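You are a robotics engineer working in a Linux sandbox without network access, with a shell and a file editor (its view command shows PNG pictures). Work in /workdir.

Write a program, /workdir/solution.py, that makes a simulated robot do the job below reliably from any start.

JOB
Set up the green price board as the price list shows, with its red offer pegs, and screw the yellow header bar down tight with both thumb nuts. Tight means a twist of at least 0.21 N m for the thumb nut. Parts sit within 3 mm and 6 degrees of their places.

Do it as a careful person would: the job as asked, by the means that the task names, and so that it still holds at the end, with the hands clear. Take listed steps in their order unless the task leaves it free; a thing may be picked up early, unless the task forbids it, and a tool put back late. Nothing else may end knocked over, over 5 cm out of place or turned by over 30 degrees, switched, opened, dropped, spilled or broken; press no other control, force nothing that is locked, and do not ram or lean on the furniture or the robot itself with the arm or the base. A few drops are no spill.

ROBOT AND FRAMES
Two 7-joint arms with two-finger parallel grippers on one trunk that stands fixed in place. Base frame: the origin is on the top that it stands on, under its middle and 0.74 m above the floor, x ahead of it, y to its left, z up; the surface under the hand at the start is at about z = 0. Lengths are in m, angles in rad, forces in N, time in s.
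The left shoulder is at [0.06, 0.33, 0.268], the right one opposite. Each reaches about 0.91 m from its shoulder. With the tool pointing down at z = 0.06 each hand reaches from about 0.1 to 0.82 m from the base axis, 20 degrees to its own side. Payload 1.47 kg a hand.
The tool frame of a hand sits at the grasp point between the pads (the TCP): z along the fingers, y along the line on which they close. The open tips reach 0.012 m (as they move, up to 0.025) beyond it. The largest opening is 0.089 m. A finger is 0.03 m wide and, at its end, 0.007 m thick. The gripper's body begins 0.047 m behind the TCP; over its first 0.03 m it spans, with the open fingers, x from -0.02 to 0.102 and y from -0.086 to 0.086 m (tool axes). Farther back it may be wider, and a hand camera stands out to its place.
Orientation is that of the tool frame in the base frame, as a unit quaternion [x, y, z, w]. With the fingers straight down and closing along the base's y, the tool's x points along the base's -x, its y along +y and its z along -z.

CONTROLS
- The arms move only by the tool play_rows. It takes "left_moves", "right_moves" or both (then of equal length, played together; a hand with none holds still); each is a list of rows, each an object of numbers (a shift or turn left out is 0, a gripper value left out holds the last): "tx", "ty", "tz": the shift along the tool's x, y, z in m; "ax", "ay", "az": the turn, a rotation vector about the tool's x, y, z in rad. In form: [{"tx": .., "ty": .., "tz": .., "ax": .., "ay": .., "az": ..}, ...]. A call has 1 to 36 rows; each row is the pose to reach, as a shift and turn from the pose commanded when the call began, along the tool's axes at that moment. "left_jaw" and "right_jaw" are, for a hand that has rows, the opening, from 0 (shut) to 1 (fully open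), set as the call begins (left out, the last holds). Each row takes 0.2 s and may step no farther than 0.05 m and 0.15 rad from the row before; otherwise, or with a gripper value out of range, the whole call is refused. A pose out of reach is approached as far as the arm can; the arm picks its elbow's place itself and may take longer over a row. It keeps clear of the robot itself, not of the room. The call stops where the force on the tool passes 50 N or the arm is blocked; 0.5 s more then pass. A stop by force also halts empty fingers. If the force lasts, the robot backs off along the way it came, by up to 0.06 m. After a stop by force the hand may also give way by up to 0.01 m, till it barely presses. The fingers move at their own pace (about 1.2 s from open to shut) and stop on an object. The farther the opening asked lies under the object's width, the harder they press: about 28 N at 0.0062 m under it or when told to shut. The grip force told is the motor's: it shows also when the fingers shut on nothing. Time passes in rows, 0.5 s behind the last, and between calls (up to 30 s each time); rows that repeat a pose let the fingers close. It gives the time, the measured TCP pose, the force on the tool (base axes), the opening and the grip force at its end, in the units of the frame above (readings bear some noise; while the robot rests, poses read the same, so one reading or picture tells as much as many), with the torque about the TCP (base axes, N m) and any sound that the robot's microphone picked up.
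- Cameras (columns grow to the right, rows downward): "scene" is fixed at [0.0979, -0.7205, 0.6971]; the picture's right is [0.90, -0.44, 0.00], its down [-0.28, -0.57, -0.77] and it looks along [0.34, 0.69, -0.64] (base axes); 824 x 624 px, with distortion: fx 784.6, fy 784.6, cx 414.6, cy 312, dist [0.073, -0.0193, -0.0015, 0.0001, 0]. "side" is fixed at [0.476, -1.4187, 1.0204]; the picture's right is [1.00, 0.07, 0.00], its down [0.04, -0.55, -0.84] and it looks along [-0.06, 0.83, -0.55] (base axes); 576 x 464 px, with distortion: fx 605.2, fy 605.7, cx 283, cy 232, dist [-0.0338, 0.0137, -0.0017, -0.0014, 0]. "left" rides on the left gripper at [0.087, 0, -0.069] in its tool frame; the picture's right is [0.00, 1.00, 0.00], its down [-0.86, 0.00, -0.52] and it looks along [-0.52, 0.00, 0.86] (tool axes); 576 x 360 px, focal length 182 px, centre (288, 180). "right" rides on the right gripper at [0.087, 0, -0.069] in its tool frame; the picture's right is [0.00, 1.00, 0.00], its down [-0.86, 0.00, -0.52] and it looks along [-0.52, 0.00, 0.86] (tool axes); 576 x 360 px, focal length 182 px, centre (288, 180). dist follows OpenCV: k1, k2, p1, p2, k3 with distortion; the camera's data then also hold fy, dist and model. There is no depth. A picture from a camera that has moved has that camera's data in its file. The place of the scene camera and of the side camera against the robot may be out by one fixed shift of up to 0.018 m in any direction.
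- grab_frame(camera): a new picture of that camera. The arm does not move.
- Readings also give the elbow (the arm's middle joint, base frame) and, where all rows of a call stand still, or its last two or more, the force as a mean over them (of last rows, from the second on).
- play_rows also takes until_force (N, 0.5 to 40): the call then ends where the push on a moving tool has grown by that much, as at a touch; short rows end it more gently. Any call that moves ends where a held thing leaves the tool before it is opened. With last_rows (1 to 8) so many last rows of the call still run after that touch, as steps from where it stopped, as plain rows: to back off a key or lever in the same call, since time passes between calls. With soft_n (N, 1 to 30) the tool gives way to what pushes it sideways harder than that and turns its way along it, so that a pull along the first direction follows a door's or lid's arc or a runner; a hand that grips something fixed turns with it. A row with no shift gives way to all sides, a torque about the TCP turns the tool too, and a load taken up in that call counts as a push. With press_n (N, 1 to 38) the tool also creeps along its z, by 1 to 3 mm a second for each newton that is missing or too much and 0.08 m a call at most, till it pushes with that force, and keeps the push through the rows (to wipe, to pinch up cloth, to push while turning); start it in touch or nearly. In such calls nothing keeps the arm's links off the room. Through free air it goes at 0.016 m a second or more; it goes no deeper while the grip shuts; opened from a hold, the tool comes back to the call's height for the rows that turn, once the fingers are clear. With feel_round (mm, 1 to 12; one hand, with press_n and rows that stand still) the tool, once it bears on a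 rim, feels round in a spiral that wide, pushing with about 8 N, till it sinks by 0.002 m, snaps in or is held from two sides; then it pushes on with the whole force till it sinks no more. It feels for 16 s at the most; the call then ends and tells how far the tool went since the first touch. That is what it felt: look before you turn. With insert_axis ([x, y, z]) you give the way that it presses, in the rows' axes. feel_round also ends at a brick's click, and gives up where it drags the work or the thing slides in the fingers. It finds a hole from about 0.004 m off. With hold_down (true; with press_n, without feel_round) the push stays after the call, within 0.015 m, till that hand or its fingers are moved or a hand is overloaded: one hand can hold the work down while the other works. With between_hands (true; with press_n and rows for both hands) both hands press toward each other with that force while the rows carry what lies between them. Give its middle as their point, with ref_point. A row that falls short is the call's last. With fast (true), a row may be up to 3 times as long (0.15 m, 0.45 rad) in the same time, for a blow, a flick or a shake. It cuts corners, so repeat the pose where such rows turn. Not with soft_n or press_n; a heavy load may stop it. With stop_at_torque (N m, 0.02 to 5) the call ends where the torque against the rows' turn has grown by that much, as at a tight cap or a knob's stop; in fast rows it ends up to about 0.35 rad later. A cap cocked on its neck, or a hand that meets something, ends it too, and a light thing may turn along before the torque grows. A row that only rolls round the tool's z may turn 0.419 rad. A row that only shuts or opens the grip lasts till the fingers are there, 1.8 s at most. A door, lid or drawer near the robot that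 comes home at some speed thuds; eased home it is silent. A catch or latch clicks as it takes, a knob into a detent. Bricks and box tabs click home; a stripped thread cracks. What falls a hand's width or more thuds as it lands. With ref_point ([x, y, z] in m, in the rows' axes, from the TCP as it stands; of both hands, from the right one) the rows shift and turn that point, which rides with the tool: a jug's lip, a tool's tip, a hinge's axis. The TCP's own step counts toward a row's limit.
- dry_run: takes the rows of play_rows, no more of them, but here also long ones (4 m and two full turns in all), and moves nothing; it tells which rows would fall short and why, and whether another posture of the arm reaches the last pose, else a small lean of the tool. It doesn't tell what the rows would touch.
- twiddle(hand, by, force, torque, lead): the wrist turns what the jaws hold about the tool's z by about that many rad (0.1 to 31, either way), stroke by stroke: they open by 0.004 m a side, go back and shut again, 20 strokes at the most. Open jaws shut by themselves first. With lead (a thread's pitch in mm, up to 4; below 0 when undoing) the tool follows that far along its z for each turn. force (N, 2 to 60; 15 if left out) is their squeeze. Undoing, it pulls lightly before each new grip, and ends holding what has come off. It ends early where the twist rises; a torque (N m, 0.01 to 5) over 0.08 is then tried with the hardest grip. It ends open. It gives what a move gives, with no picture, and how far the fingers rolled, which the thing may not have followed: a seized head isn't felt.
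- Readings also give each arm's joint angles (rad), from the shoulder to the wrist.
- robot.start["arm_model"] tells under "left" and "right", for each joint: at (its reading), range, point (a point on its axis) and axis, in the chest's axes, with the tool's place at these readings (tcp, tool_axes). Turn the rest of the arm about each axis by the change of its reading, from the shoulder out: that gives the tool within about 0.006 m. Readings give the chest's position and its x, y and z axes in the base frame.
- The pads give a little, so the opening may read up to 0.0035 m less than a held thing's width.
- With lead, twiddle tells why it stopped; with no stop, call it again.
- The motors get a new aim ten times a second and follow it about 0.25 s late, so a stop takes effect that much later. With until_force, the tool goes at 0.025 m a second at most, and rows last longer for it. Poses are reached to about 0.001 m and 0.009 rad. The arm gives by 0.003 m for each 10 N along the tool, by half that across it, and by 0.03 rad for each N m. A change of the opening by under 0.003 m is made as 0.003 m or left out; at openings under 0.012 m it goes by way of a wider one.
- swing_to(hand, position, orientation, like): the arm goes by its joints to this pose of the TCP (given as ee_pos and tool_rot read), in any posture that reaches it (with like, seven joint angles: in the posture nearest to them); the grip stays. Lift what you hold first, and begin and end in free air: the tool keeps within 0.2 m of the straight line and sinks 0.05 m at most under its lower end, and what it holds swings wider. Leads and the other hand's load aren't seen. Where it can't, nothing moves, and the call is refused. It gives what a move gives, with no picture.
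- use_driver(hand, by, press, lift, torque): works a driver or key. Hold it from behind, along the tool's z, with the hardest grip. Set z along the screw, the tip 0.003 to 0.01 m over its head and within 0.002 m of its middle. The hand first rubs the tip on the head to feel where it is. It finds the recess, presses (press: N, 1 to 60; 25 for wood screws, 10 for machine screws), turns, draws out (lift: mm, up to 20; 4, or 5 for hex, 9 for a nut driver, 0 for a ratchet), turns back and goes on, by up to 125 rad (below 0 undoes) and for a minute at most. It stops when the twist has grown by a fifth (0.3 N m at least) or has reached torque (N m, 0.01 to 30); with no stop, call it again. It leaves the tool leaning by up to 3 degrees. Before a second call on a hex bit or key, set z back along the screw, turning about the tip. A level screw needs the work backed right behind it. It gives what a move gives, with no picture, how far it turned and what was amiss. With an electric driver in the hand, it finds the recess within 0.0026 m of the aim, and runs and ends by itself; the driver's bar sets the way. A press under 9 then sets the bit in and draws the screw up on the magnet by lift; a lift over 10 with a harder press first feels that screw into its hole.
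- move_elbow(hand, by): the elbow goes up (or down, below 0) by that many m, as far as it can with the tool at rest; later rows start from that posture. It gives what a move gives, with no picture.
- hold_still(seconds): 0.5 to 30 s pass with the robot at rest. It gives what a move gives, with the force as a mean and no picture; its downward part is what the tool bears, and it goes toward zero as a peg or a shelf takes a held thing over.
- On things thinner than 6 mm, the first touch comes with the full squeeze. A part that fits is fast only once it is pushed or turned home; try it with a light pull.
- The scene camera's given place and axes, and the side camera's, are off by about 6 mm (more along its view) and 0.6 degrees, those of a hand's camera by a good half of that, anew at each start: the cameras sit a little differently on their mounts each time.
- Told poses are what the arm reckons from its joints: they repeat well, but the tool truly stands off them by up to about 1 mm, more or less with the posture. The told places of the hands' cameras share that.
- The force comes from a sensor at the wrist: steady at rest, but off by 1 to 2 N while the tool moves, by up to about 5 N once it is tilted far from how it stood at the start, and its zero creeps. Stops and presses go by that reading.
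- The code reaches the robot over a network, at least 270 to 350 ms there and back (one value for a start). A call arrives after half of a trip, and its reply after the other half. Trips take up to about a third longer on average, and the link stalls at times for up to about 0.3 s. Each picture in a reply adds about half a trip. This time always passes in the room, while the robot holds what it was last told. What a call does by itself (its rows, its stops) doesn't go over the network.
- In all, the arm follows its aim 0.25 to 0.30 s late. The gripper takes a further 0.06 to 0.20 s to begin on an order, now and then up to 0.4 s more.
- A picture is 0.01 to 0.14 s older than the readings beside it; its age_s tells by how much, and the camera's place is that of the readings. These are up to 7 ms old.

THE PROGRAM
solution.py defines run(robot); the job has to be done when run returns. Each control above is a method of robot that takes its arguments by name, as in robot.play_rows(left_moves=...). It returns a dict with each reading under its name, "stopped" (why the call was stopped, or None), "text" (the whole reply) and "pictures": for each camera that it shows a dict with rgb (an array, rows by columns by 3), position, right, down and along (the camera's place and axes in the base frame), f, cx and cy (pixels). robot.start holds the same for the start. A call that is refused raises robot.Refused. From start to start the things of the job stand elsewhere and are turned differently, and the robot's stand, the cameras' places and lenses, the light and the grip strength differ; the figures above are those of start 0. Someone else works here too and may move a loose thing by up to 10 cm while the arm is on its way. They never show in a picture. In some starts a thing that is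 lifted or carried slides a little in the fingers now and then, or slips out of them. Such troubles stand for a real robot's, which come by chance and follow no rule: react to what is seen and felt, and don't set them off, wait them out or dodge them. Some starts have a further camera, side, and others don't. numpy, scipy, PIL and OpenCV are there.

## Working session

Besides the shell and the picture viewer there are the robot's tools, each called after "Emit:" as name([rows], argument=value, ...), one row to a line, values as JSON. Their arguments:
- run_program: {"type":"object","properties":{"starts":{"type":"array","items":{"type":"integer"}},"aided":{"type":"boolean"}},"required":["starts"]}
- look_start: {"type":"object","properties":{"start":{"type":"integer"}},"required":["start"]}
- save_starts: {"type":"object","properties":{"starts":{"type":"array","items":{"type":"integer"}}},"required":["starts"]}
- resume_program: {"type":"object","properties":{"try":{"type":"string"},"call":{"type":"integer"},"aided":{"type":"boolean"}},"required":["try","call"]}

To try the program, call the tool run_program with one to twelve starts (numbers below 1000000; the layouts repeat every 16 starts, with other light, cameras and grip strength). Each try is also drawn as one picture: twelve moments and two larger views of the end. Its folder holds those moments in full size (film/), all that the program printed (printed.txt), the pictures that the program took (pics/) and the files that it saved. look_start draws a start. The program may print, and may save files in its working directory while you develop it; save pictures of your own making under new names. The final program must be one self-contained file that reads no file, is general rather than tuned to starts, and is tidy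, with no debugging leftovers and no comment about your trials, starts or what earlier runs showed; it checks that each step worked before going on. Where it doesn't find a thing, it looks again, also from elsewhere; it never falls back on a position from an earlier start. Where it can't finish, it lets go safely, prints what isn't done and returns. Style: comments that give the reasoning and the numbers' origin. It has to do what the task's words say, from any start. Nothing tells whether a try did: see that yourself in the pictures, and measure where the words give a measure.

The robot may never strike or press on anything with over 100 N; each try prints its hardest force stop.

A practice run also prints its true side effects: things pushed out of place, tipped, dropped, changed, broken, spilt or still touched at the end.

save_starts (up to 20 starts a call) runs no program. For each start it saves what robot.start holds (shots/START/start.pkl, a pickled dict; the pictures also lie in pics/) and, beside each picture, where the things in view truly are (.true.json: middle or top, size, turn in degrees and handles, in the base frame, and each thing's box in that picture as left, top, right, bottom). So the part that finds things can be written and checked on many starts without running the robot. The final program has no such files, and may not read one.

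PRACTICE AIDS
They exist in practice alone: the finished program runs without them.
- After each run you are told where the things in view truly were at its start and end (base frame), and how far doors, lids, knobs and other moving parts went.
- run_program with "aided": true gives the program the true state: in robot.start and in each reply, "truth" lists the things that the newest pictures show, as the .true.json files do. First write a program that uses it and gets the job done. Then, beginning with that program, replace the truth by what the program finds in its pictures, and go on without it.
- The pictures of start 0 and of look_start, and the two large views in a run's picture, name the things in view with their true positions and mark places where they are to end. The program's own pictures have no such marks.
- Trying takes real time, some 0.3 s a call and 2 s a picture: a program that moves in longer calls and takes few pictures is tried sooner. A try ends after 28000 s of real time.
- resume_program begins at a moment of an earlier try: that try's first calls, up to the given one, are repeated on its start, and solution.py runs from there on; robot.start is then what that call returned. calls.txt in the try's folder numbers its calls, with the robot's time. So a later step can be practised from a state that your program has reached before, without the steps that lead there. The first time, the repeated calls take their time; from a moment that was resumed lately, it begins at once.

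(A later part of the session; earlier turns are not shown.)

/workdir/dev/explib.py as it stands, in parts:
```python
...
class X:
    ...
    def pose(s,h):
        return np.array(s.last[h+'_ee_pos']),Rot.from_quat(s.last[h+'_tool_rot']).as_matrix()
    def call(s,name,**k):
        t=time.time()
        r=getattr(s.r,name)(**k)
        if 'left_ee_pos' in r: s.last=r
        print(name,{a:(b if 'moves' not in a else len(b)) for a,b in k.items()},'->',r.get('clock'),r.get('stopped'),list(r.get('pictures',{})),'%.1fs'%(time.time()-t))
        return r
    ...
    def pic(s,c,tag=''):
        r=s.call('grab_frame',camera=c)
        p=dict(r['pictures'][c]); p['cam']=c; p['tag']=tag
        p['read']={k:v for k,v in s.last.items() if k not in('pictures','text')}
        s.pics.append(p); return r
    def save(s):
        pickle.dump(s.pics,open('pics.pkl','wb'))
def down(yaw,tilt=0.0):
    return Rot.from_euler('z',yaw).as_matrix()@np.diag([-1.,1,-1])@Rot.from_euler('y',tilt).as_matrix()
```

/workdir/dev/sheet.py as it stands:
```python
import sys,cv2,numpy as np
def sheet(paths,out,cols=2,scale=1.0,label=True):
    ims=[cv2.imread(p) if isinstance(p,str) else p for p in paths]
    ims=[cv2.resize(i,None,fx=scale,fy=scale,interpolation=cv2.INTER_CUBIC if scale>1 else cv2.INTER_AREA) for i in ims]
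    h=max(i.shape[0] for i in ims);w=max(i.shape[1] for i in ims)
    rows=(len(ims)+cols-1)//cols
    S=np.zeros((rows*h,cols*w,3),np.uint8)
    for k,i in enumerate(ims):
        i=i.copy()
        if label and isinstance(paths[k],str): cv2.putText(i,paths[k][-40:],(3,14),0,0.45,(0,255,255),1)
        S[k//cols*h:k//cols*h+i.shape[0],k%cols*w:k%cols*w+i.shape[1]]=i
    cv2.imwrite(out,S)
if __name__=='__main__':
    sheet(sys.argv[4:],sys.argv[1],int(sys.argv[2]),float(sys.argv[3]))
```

```bash
cd /workdir; ls -R runs/003_start8 | head -60; cut -c1-420 runs/003_start8/printed.txt | head -150; head -5 runs/003_start8/calls.txt | cut -c1-300
```

```text
runs/003_start8:
calls.txt
film
film.png
pics
pics.pkl
printed.txt
solution.py

runs/003_start8/film:
00_0s.png
01_6s.png
02_6s.png
03_9s.png
04_15s.png
05_23s.png
06_23s.png
07_29s.png
08_35s.png
09_40s.png
10_40s.png
11_41s.png

runs/003_start8/pics:
000_left.json
000_left.png
000_right.json
000_right.png
000_scene.json
000_scene.png
000_side.json
000_side.png
003_right.json
003_right.png
006_right.json
006_right.png
008_right.json
008_right.png
009_side.json
009_side.png
010_scene.json
010_scene.png
012_right.json
012_right.png
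014_right.json
014_right.png
017_right.json
017_right.png
018_side.json
018_side.png
022_right.json
022_right.png
024_right.json
024_right.png
027_right.json
027_right.png
029_right.json
029_right.png
032_left.json
032_left.png
['stopped', 'text', 'clock', 'left_ee_pos', 'left_tool_rot', 'left_force', 'left_ft_torque', 'left_opening', 'left_finger_force', 'left_joint angles', 'left_elbow', 'right_ee_pos', 'right_tool_rot', 'right_force', 'right_ft_torque', 'right_opening', 'right_finger_force', 'right_joint angles', 'right_elbow', 'chest position', 'chest axes', 'truth', 'pictures', 'arm_model']
play_rows {'left_moves': 6} -> 2.2 None [] 1.4s
   err [-0.3  0.  -0.1] [0.    0.002 0.004] q [0.613, -1.016, -0.545, 2.461, -0.456, 1.616, -2.859] F [0.2, 0.2, 0.1] 0.0888
clock: 2.2
left_ee_pos: [0.2997, 0.4, 0.2999]
left_tool_rot: [-0.002, 1.0, 0.0, 0.001]
left_force: [0.2, 0.2, 0.1]
left_ft_torque: [-0.02, 0.02, 0.0]
left_opening: 0.0888
left_finger_force: 0.0
left_joint angles: [0.613, -1.016, -0.545, 2.461, -0.456, 1.616, -2.859]
left_elbow: [-0.109, 0.4819, 0.4609]
right_ee_pos: [0.4386, -0.147, 0.2401]
right_tool_rot: [-0.001, 1.0, 0.0, 0.0]
right_force: [-0.1, 0.1, 0.3]
right_ft_torque: [-0.02, -0.01, 0.0]
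right_opening: 0.0888
right_finger_force: 0.0
right_joint angles: [1.459, -0.293, -0.925, 2.182, -0.255, 1.152, -2.482]
right_elbow: [0.096, -0.3889, 0.558]
left joints allow a turn about the tool's z of: [1.396, -6.283]
chest position: [0.0001, -0.0, 0.2681]
chest axes: [[1.0, 0.0001, 0.0], [-0.0001, 1.0, 0.0], [0.0, 0.0, 1.0]]
['stopped', 'text', 'clock', 'left_ee_pos', 'left_tool_rot', 'left_force', 'left_ft_torque', 'left_opening', 'left_finger_force', 'left_joint angles', 'left_elbow', 'right_ee_pos', 'right_tool_rot', 'right_force', 'right_ft_torque', 'right_opening', 'right_finger_force', 'right_joint angles', 'right_elbow', "left joints allow a turn about the tool's z of", 'chest position', 'chest axes', 'truth', 'pictures']
play_rows {'right_moves': 5} -> 4.0 None [] 1.2s
   err [0.  0.6 0. ] [-0.004  0.002  0.   ] q [1.599, -0.129, -0.651, 2.089, -0.089, 1.159, -2.155] F [0.0, -0.1, -0.1] 0.0888
grab_frame {'camera': 'right'} -> None None ['right'] 0.7s
taken
['stopped', 'text', 'taken', 'truth', 'pictures']
play_rows {'right_moves': 4} -> 6.2 None [] 1.1s
   err [ 0.5 -0.1 -0.2] [-0.002  0.     0.   ] q [1.548, 0.082, -0.639, 2.3, 0.068, 0.778, -2.281] F [0.2, -0.3, 0.3] 0.0888
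grab_frame {'camera': 'right'} -> None None ['right'] 1.0s
play_rows {'right_moves': 2} -> 8.1 None [] 0.7s
   err [-0.3 -0.3  0.1] [ 0.006 -0.004  0.   ] q [1.667, 0.134, -0.672, 2.429, 0.155, 0.609, -2.269] F [-0.2, -0.2, 0.1] 0.0888
grab_frame {'camera': 'right'} -> None None ['right'] 0.6s
grab_frame {'camera': 'side'} -> None None ['side'] 1.0s
grab_frame {'camera': 'scene'} -> None None ['scene'] 1.3s
play_rows {'right_moves': 4} -> 11.3 None [] 1.0s
   err [-0.1  0.7  0.7] [-0.0029 -0.0008 -0.0034] q [1.773, -0.093, -0.63, 2.531, -0.894, 0.668, -1.283] F [-0.1, 0.5, 0.5] 0.0888
grab_frame {'camera': 'right'} -> None None ['right'] 0.7s
play_rows {'right_moves': 8} -> 14.4 None [] 1.5s
   err [-0.1  0.1 -0.9] [-0.0029  0.0028  0.0034] q [1.564, 0.339, -0.815, 2.056, 0.586, 1.314, -2.704] F [-0.3, -0.7, 0.1] 0.0888
grab_frame {'camera': 'right'} -> None None ['right'] 0.7s
play_rows {'right_moves': 12} -> 18.5 None [] 2.1s
   err [-0.3 -0.2  0.4] [0.     0.0028 0.0036] q [-0.623, 0.817, 1.691, 2.375, -0.93, 1.121, -3.065] F [0.0, -0.1, 0.2] 0.0888
grab_frame {'camera': 'right'} -> None None ['right'] 0.7s
grab_frame {'camera': 'side'} -> None None ['side'] 1.0s
play_rows {'right_moves': 12} -> 22.8 None [] 1.7s
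   err [ 0.3 -0.1  0.2] [-0.006  0.002 -0.006] q [-0.703, 0.449, 1.696, 2.41, -0.593, 0.888, -1.726] F [-0.2, 0.0, 0.5] 0.0888
play_rows {'right_moves': 6} -> 24.9 None [] 1.8s
   err [ 0.1 -0.1 -1.3] [ 0.008 -0.006  0.002] q [-1.609, 0.85, 1.957, 2.841, -0.972, 0.986, -1.948] F [-0.2, -0.4, 0.0] 0.0888
grab_frame {'camera': 'right'} -> None None ['right'] 0.7s
play_rows {'right_moves': 1, 'right_jaw': 0.35} -> 27.0 None [] 1.1s
   err [-0.5  0.5 -0.2] [-0.004  0.004  0.   ] q [-1.606, 0.845, 1.972, 2.843, -0.974, 0.993, -1.934] F [-0.1, -0.5, 0.2] 0.0308
grab_frame {'camera': 'right'} -> None None ['right'] 0.7s
play_rows {'right_moves': 1, 'right_jaw': 0.0} -> 29.2 None [] 1.1s
   err [0.4 0.6 0. ] [-0.004  0.004  0.   ] q [-1.602, 0.843, 1.969, 2.84, -0.974, 0.991, -1.934] F [-0.1, -0.3, 0.3] 0.0
grab_frame {'camera': 'right'} -> None None ['right'] 1.1s
play_rows {'right_moves': 8, 'right_jaw': 1.0} -> 32.2 None [] 1.7s
   err [ 0.  -0.3  0. ] [0.0053 0.0029 0.0016] q [-1.522, 1.031, 1.888, 2.824, -1.094, 1.148, -2.855] F [-0.3, -0.2, 0.1] 0.0888
grab_frame {'camera': 'right'} -> None None ['right'] 0.8s
play_rows {'left_moves': 8} -> 35.2 None [] 1.7s
   err [-0.9 -0.3 -0.2] [ 0.004 -0.004 -0.006] q [1.011, -0.278, -0.63, 2.724, -0.267, 0.665, -2.536] F [0.3, -0.5, 0.2] 0.0888
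grab_frame {'camera': 'left'} -> None None ['left'] 1.1s
play_rows {'left_moves': 11} -> 39.5 None [] 3.4s
   err [0.3 0.2 3.2] [0.004  0.0072 0.2002] q [1.927, -1.794, -1.36, 2.613, -1.506, 1.862, -3.058] F [0.1, 0.2, 0.2] 0.0888
grab_frame {'camera': 'left'} -> None None ['left'] 0.8s
{'stopped': None, 'text': 'left hand would fall short: row 1, 2, 3 (row 1: joint 2, 7 at its end (1 is at the shoulder); short by 0.001 m and 1.484 rad; another posture of the arm reaches the last pose)', 'left hand would fall short': 'row 1, 2, 3 (row 1: joint 2, 7 at its end (1 is at the shoulder); short by 0.001 m and 1.484 rad; another posture of the arm reaches the last pose)', 'truth': [{'name': 'price board', 
{'stopped': None, 'text': 'every row is in reach', 'every row is in reach': '', 'truth': [{'name': 'price board', 'centre': [0.286, 0.022, 0.023], 'size': [0.2, 0.218, 0.045], 'yaw': 5.0, 'tilt': 0, 'foot_top_z': [0.0, 0.045]}, {'name': 'pine name block', 'centre': [0.304, -0.154, 0.016], 'size': [0.056, 0.03, 0.032], 'yaw': -95.0, 'tilt': 0, 'foot_top_z': [0.0, 0.032]}, {'name': 'number one block', 'centre': [0.349,
1 2.2 s play_rows
2 4.0 s play_rows
3 4.4 s grab_frame
4 6.2 s play_rows
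5 6.6 s grab_frame
```

```bash
cd /workdir && python3 dev/sheet.py view/a.png 2 1.6 runs/003_start8/pics/{003,006,008,012,014,017}_right.png;  python3 dev/sheet.py view/b.png 2 1.6 runs/003_start8/pics/{022,024,027,029}_right.png runs/003_start8/pics/03*_left.png; tail -n 3 runs/003_start8/printed.txt | cut -c1-300; ls runs/003_start8/pics | tail -5; cat runs/003_start8/calls.txt | tail -8
```

```text
grab_frame {'camera': 'left'} -> None None ['left'] 0.8s
{'stopped': None, 'text': 'left hand would fall short: row 1, 2, 3 (row 1: joint 2, 7 at its end (1 is at the shoulder); short by 0.001 m and 1.484 rad; another posture of the arm reaches the last pose)', 'left hand would fall short': 'row 1, 2, 3 (row 1: joint 2, 7 at its end (1 is at the shoulder)
{'stopped': None, 'text': 'every row is in reach', 'every row is in reach': '', 'truth': [{'name': 'price board', 'centre': [0.286, 0.022, 0.023], 'size': [0.2, 0.218, 0.045], 'yaw': 5.0, 'tilt': 0, 'foot_top_z': [0.0, 0.045]}, {'name': 'pine name block', 'centre': [0.304, -0.154, 0.016], 'size': [0
029_right.png
032_left.json
032_left.png
034_left.json
034_left.png
24 32.2 s play_rows
25 32.5 s grab_frame
26 35.2 s play_rows
27 35.5 s grab_frame
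28 39.5 s play_rows
29 39.9 s grab_frame
30 40.4 s dry_run
31 40.7 s dry_run
```

View /workdir/view/a.png

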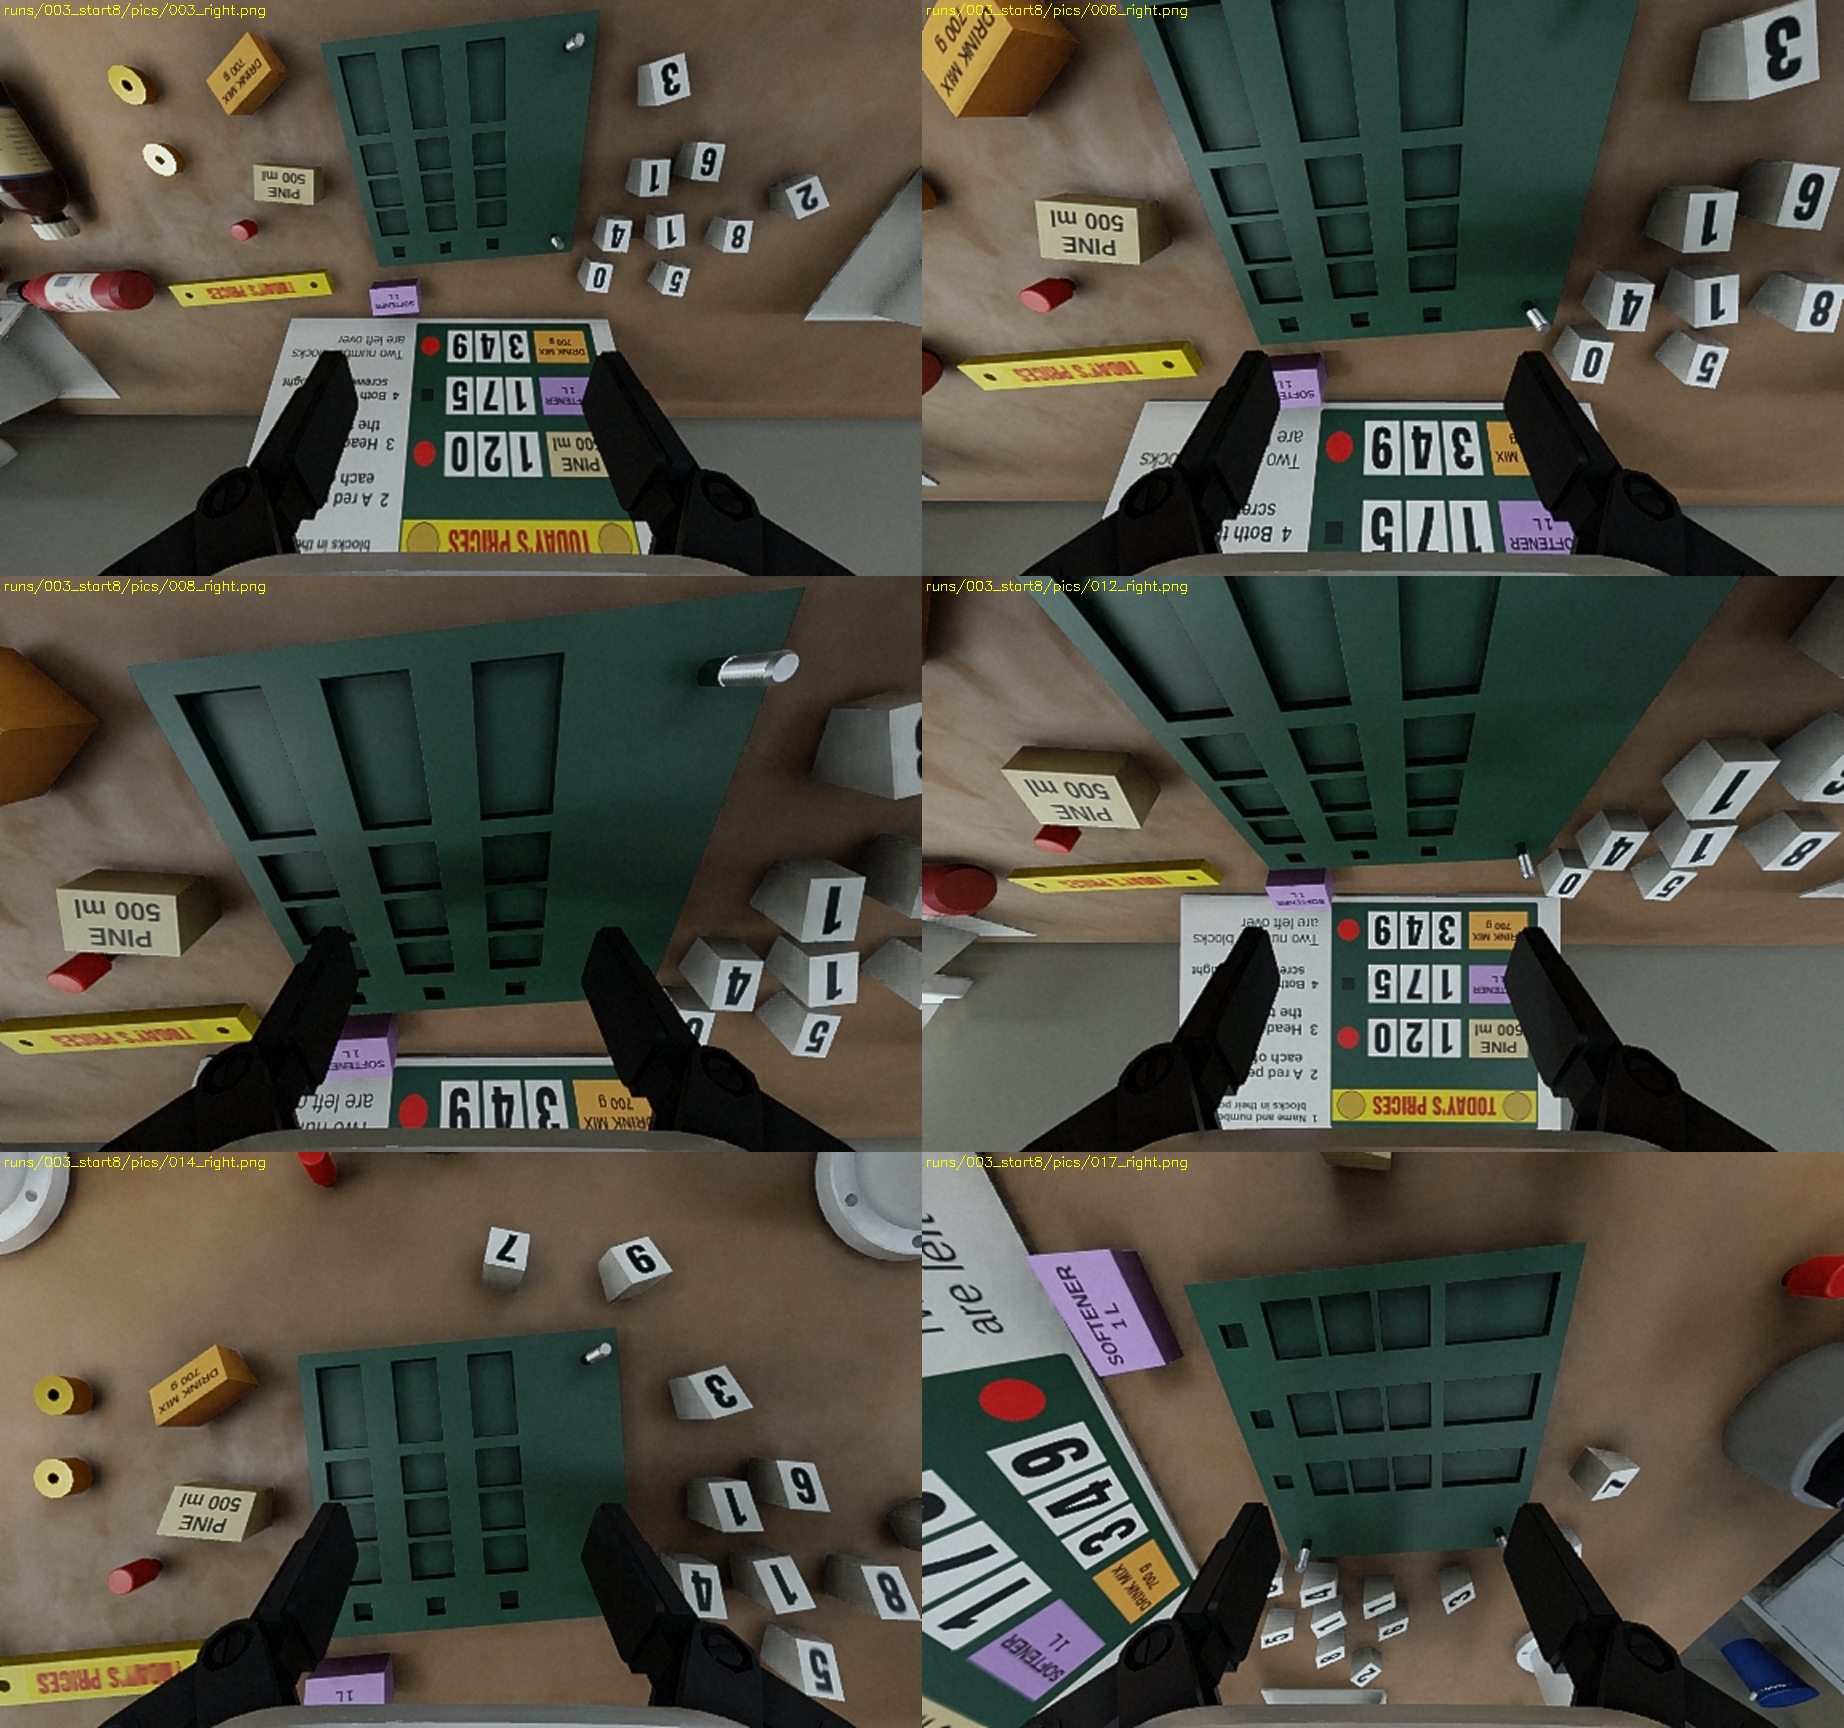

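View /workdir/view/b.png

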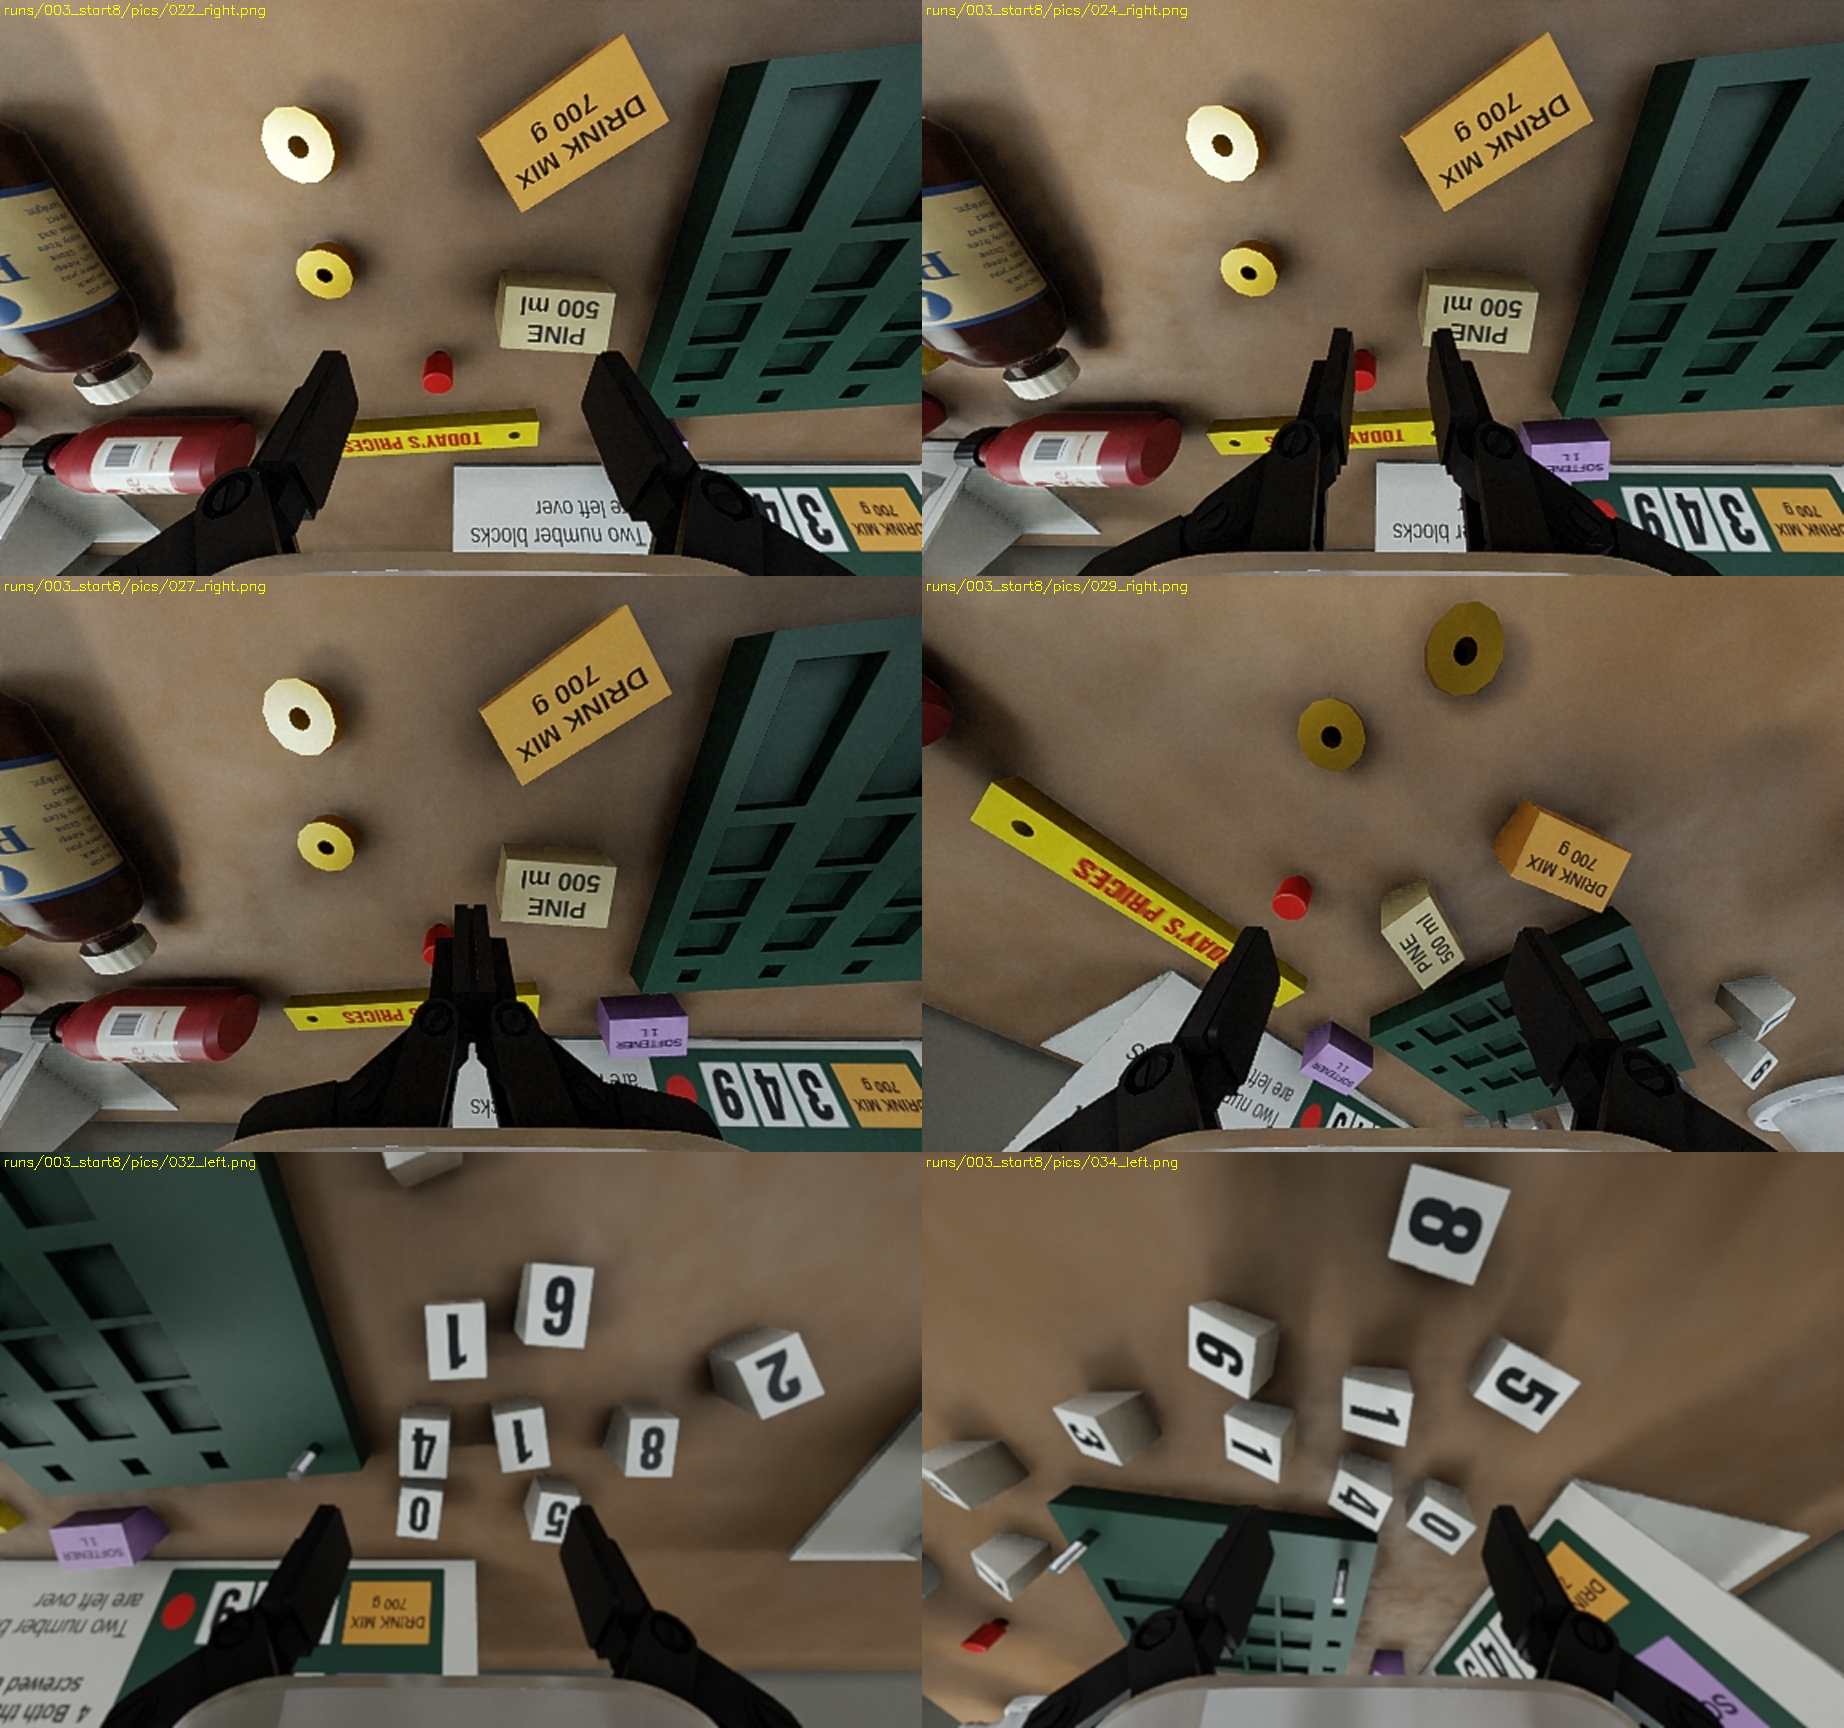

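View /workdir/runs/003_start8/film.png

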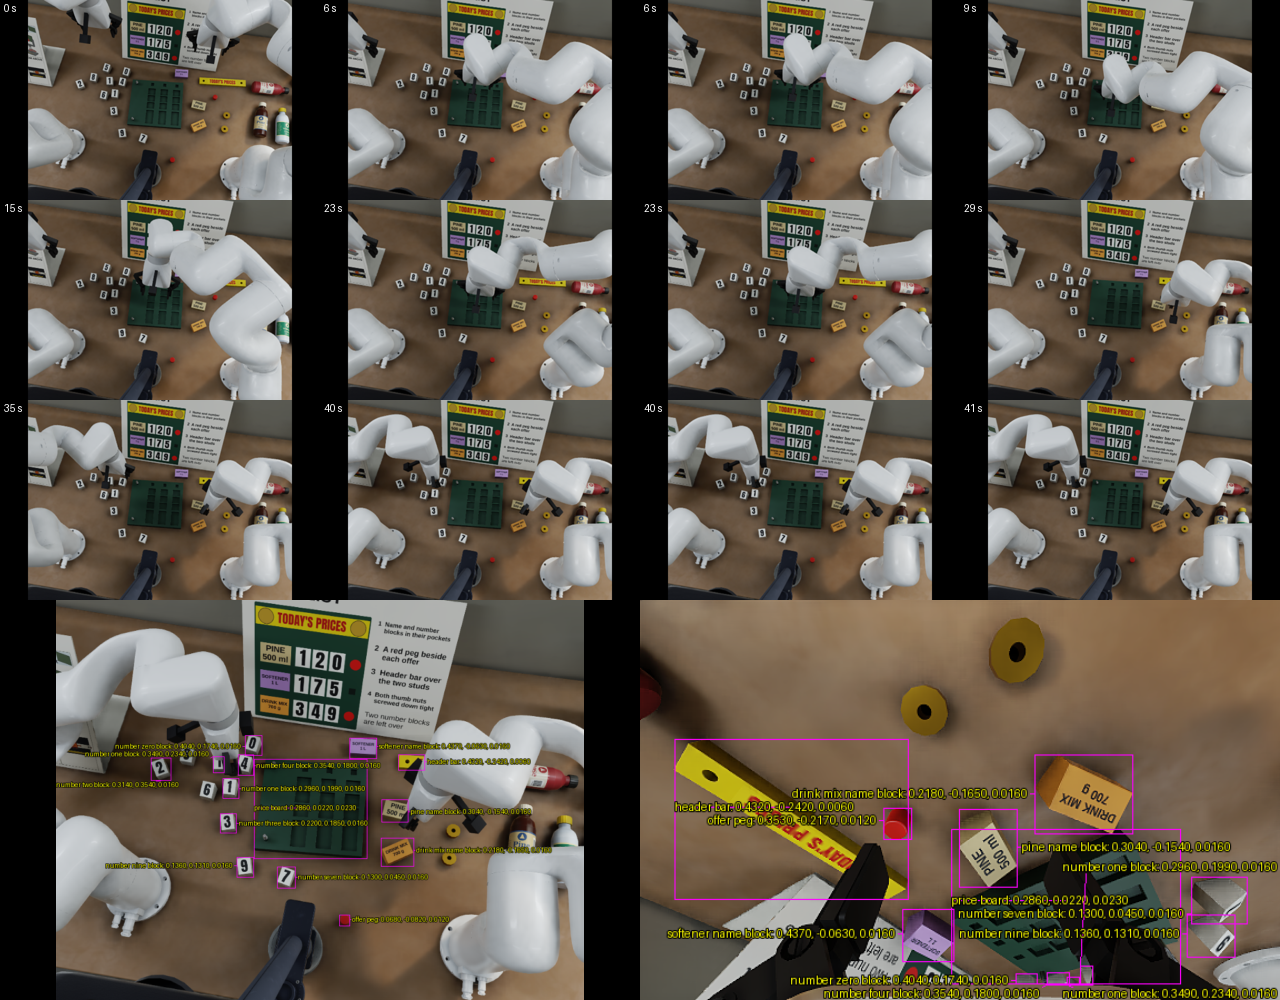

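```bash
cd /workdir && cat > dev/geo.py <<'E'
import numpy as np, cv2, pickle
from scipy.spatial.transform import Rotation as Rot
class V:
    def __init__(s,p):
        s.rgb=p['rgb']; s.p=np.array(p['position'],float); R=np.array([p['right'],p['down'],p['along']],float).T
        u,_,vt=np.linalg.svd(R); s.R=u@vt; s.f=p['f']; s.c=np.array([p['cx']-.5,p['cy']-.5]); s.dist=p.get('dist'); s.raw=p
        if s.dist is not None:
            K=np.array([[s.f,0,s.c[0]],[0,p['fy'],s.c[1]],[0,0,1]]);K2=K.copy();K2[1,1]=s.f
            s.rgb=cv2.undistort(s.rgb,K,np.array(s.dist),None,K2)
    def proj(s,P):
        q=(np.asarray(P)-s.p)@s.R
        return q[...,:2]/q[...,2:]*s.f+s.c
    def ray(s,uv):
        uv=np.asarray(uv,float)
        return np.concatenate([(uv-s.c)/s.f,np.ones(uv.shape[:-1]+(1,))],-1)@s.R.T
    def plane(s,uv,z):
        d=s.ray(uv); return s.p+d*((z-s.p[2])/d[...,2:])
    def sample(s,P,interp=cv2.INTER_CUBIC):
        uv=s.proj(P).astype(np.float32); return cv2.remap(s.rgb,uv[...,0],uv[...,1],interp)
def rz(a): return Rot.from_euler('z',a).as_matrix()
E
python3 - <<'E'
import sys; sys.path.insert(0,'dev')
from geo import *
from sheet import sheet
P=pickle.load(open('runs/003_start8/pics.pkl','rb'))
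for i,p in enumerate(P):
    v=V(p); h=p['cam']
    if h in('left','right'):
        Rt=Rot.from_quat(p['read'][h+'_tool_rot']).as_matrix(); t=np.array(p['read'][h+'_ee_pos'])
        print(i,h,np.round(Rt.T@(v.p-t),4),np.round(Rot.from_matrix(Rt.T@v.R).as_rotvec(),4),p['age_s'],p.keys() if i==0 else '')
ims=[]
g=np.arange(-120,120,0.27)/1000
X,Y=np.meshgrid(g,-g)
for i in (2,6):
    v=V(P[i]); W=np.stack([X,Y,0*X+0.018],-1)@rz(np.radians(5)).T+[0.286,0.022,0]
    im=cv2.cvtColor(v.sample(W),cv2.COLOR_RGB2BGR); im=cv2.convertScaleAbs(im,alpha=1.8)
    for m in range(-120,121,10):
        k=int(round((m+120)/0.27)); cv2.line(im,(k,0),(k,8),(255,255,255)); cv2.putText(im,str(m),(k-10,20),0,0.33,(255,255,255)); cv2.line(im,(0,k),(8,k),(255,255,255)); cv2.putText(im,str(-m),(10,k+3),0,0.33,(255,255,255))
    ims.append(im)
sheet(ims,'view/a.png',2)
E
```

```text
0 right [ 0.0878 -0.0007 -0.0695] [-0.4276 -0.4214  1.5285] 0.024 dict_keys(['position', 'right', 'down', 'along', 'f', 'cx', 'cy', 'age_s', 'rgb', 'cam', 'tag', 'read'])
1 right [ 0.0883 -0.0006 -0.0693] [-0.4274 -0.4242  1.5278] 0.026 
2 right [ 0.088  -0.0005 -0.0694] [-0.4282 -0.425   1.5295] 0.024 
5 right [ 0.0877 -0.0003 -0.0695] [-0.4253 -0.4253  1.5277] 0.04 
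6 right [ 0.0879 -0.0001 -0.069 ] [-0.4237 -0.4245  1.529 ] 0.042 
7 right [ 0.0867  0.0012 -0.0691] [-0.4253 -0.4249  1.5307] 0.029 
9 right [ 0.0884  0.0008 -0.0694] [-0.4252 -0.4283  1.5299] 0.034 
10 right [ 0.088  -0.0005 -0.0695] [-0.4267 -0.4249  1.5285] 0.042 
11 right [ 0.088  -0.0005 -0.0693] [-0.4265 -0.4245  1.5284] 0.051 
12 right [ 0.0878  0.0014 -0.0693] [-0.4261 -0.4276  1.5301] 0.053 
13 left [ 0.0877 -0.0003 -0.0692] [-0.4258 -0.432   1.5259] 0.04 
14 left [ 0.0866 -0.0009 -0.0695] [-0.4247 -0.4255  1.5281] 0.027 
```

View /workdir/view/a.png

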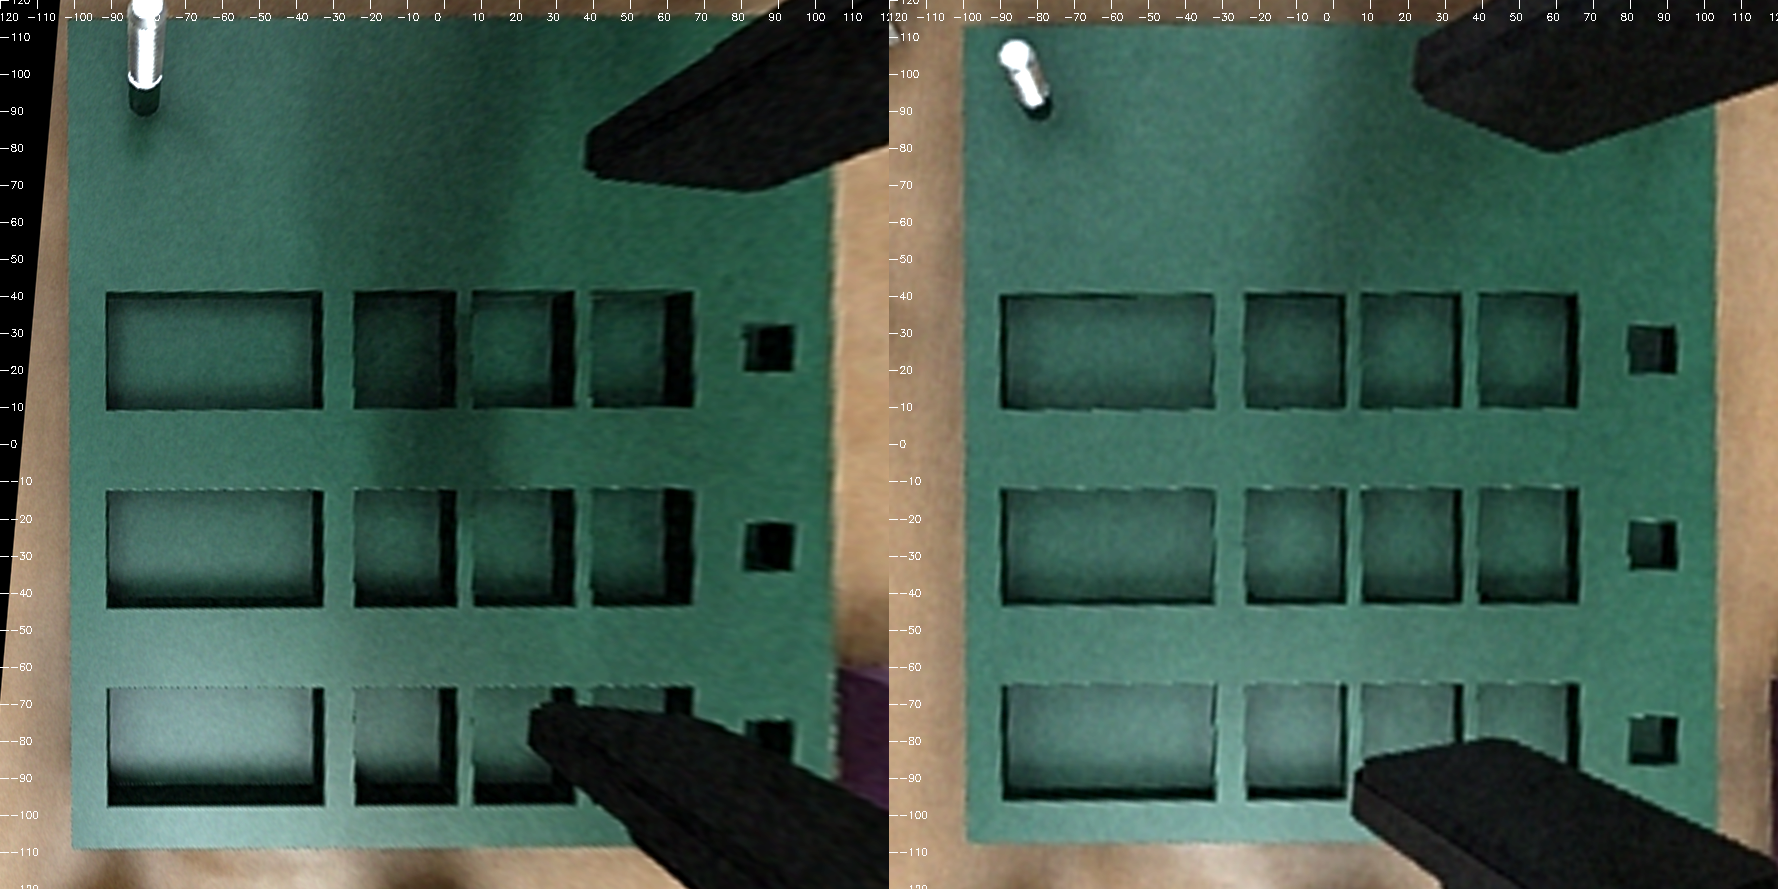

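```bash
cd /workdir && cat > dev/kin.py <<'E'
import numpy as np
from scipy.spatial.transform import Rotation as Rot
def skew(a): return np.array([[0,-a[2],a[1]],[a[2],0,-a[0]],[-a[1],a[0],0]])
class Arm:
    def __init__(s,start,h):
        m=start['arm_model'][h]; C=np.array(start['chest axes']).T; c=np.array(start['chest position'])
        s.at=np.array(m['at']); s.lim=np.array(m['range']); s.pt=np.array(m['point'])@C.T+c
        s.ax=np.array(m['axis'])@C.T; s.ax/=np.linalg.norm(s.ax,axis=1)[:,None]
        s.tcp=C@np.array(m['tcp'])+c; s.R0=Rot.from_matrix(C@np.array(m['tool_axes']).T).as_matrix()
        s.K=[skew(a) for a in s.ax]
    def fk(s,q):
        R=np.eye(3);t=np.zeros(3);P=[];A=[]
        for i in range(7):
            P.append(R@s.pt[i]+t);A.append(R@s.ax[i])
            d=q[i]-s.at[i];Q=np.eye(3)+np.sin(d)*s.K[i]+(1-np.cos(d))*s.K[i]@s.K[i]
            t=t+R@(s.pt[i]-Q@s.pt[i]);R=R@Q
        return R@s.tcp+t,R@s.R0,np.array(P),np.array(A)
    def ik(s,p,R,q):
        q=np.array(q,float); free=[0,1,3,4,5,6]
        for it in range(60):
            p1,R1,P,A=s.fk(q)
            e=np.r_[p-p1,0.3*Rot.from_matrix(R@R1.T).as_rotvec()]
            if np.linalg.norm(e)<1e-5: 
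                q=(q+np.pi)%(2*np.pi)-np.pi
                return q
            J=np.vstack([np.cross(A,p1-P).T,0.3*A.T])[:,free]
            d=J.T@np.linalg.solve(J@J.T+1e-5*np.eye(6),e); d*=min(1,0.5/np.abs(d).max())
            q[free]+=d
        return None
E
cat dev/explib.py dev/kin.py > solution.py; cat >> solution.py <<'E'
def run(robot):
    x=X(robot)
    A={h:Arm(robot.start,h) for h in('left','right')}
    def swing(h,p,R,q3=0,seed=None):
        p=np.array(p); S=A[h].pt[0]; az=np.arctan2(p[1]-S[1],p[0]-S[0])*(1 if h=='right' else -1)
        q=A[h].ik(p,R,seed if seed is not None else [az,0.1,q3,2.1,0,1.0,0])
        print('ik',None if q is None else np.round(q,3))
        try:
            r=x.call('swing_to',hand=h,position=list(map(float,p)),orientation=list(map(float,Rot.from_matrix(R).as_quat())),like=list(map(float,q)))
            print('   ',r[h+'_ee_pos'],r[h+'_joint angles'],[l for l in r['text'].split('\n') if not l.startswith(('left_','right_','chest','clock'))])
        except robot.Refused as e: print('REFUSED',e)
    def dry(h,p,R,n=1):
        p0,R0=x.pose(h)
        d=R0.T@(np.array(p)-p0); w=Rot.from_matrix(R0.T@R).as_rotvec()
        rows=[dict(zip(['tx','ty','tz','ax','ay','az'],map(float,np.r_[d,w]*(i+1)/n))) for i in range(n)]
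        t=time.time();r=robot.dry_run(**{h+'_moves':rows}); print('dry',h,p,r['text'],'%.1f'%(time.time()-t))
    swing('right',[0.35,-0.33,0.30],down(-1.0))
    swing('left',[0.35,0.33,0.15],down(1.57))
    for i in range(3):
        r=x.call('hold_still',seconds=0.5); print(r['left_ee_pos'],r['left_tool_rot'])
    for i,d in enumerate([0.03,-0.03,0.001,0.0005,0.0003,-0.0003,-0.0005]):
        r=x.call('play_rows',left_moves=[dict(tx=d)]); print(d,r['left_ee_pos'],r['left_tool_rot'])
        r=x.call('hold_still',seconds=0.5); print(r['left_ee_pos'],r['left_tool_rot'])
        r=x.call('hold_still',seconds=1.0); print(r['left_ee_pos'],r['left_tool_rot'])
    x.call('play_rows',left_moves=[dict(tx=0)],left_jaw=0.45)
    x.pic('scene');x.pic('side')
    for r_ in (0.26,0.22,0.19,0.17,0.15,0.13,0.11,0.098):
        dry('left',[0.06+r_,0.33,0.033],down(1.57),10)
    for r_ in (0.15,0.13,0.11,0.098):
        dry('left',[0.06+r_,0.33,0.033],down(1.57,0.5),10)
        dry('left',[0.06+r_,0.33,0.033],down(1.57,-0.5),10)
    swing('left',[0.35,0.33,0.15],down(3.14))
    for r_ in (0.15,0.13,0.11,0.098):
        for t in (0,0.3,0.6): dry('left',[0.06+r_,0.33,0.033],down(3.14,t),10)
    x.pic('scene');x.pic('side')
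    swing('left',[0.22,0.33,0.12],down(1.57),seed=[0,-0.3,0,2.6,3.0,-0.5,0])
    x.pic('scene');x.pic('side')
    for r_ in (0.15,0.13,0.11,0.098):
        dry('left',[0.06+r_,0.33,0.033],down(1.57),10)
    swing('left',[0.25,0.58,0.35],down(1.57))
    swing('right',[0.2,0.0,0.2],down(-1.57))
    x.call('play_rows',right_moves=[dict(tx=0)],right_jaw=0.4)
    x.pic('scene');x.pic('side')
    for p in ([0.068,-0.082],[0.08,-0.02],[0.09,-0.04],[0.10,-0.08],[0.13,0.0],[0.15,0.37],[0.17,0.33],[0.12,0.23]):
        dry('right',p+[0.033],down(-1.57),10)
        dry('right',p+[0.033],down(-3.14),10)
        dry('right',p+[0.033],down(-3.14,0.4),10)
    x.save()
E
```

```text
(no output)
```

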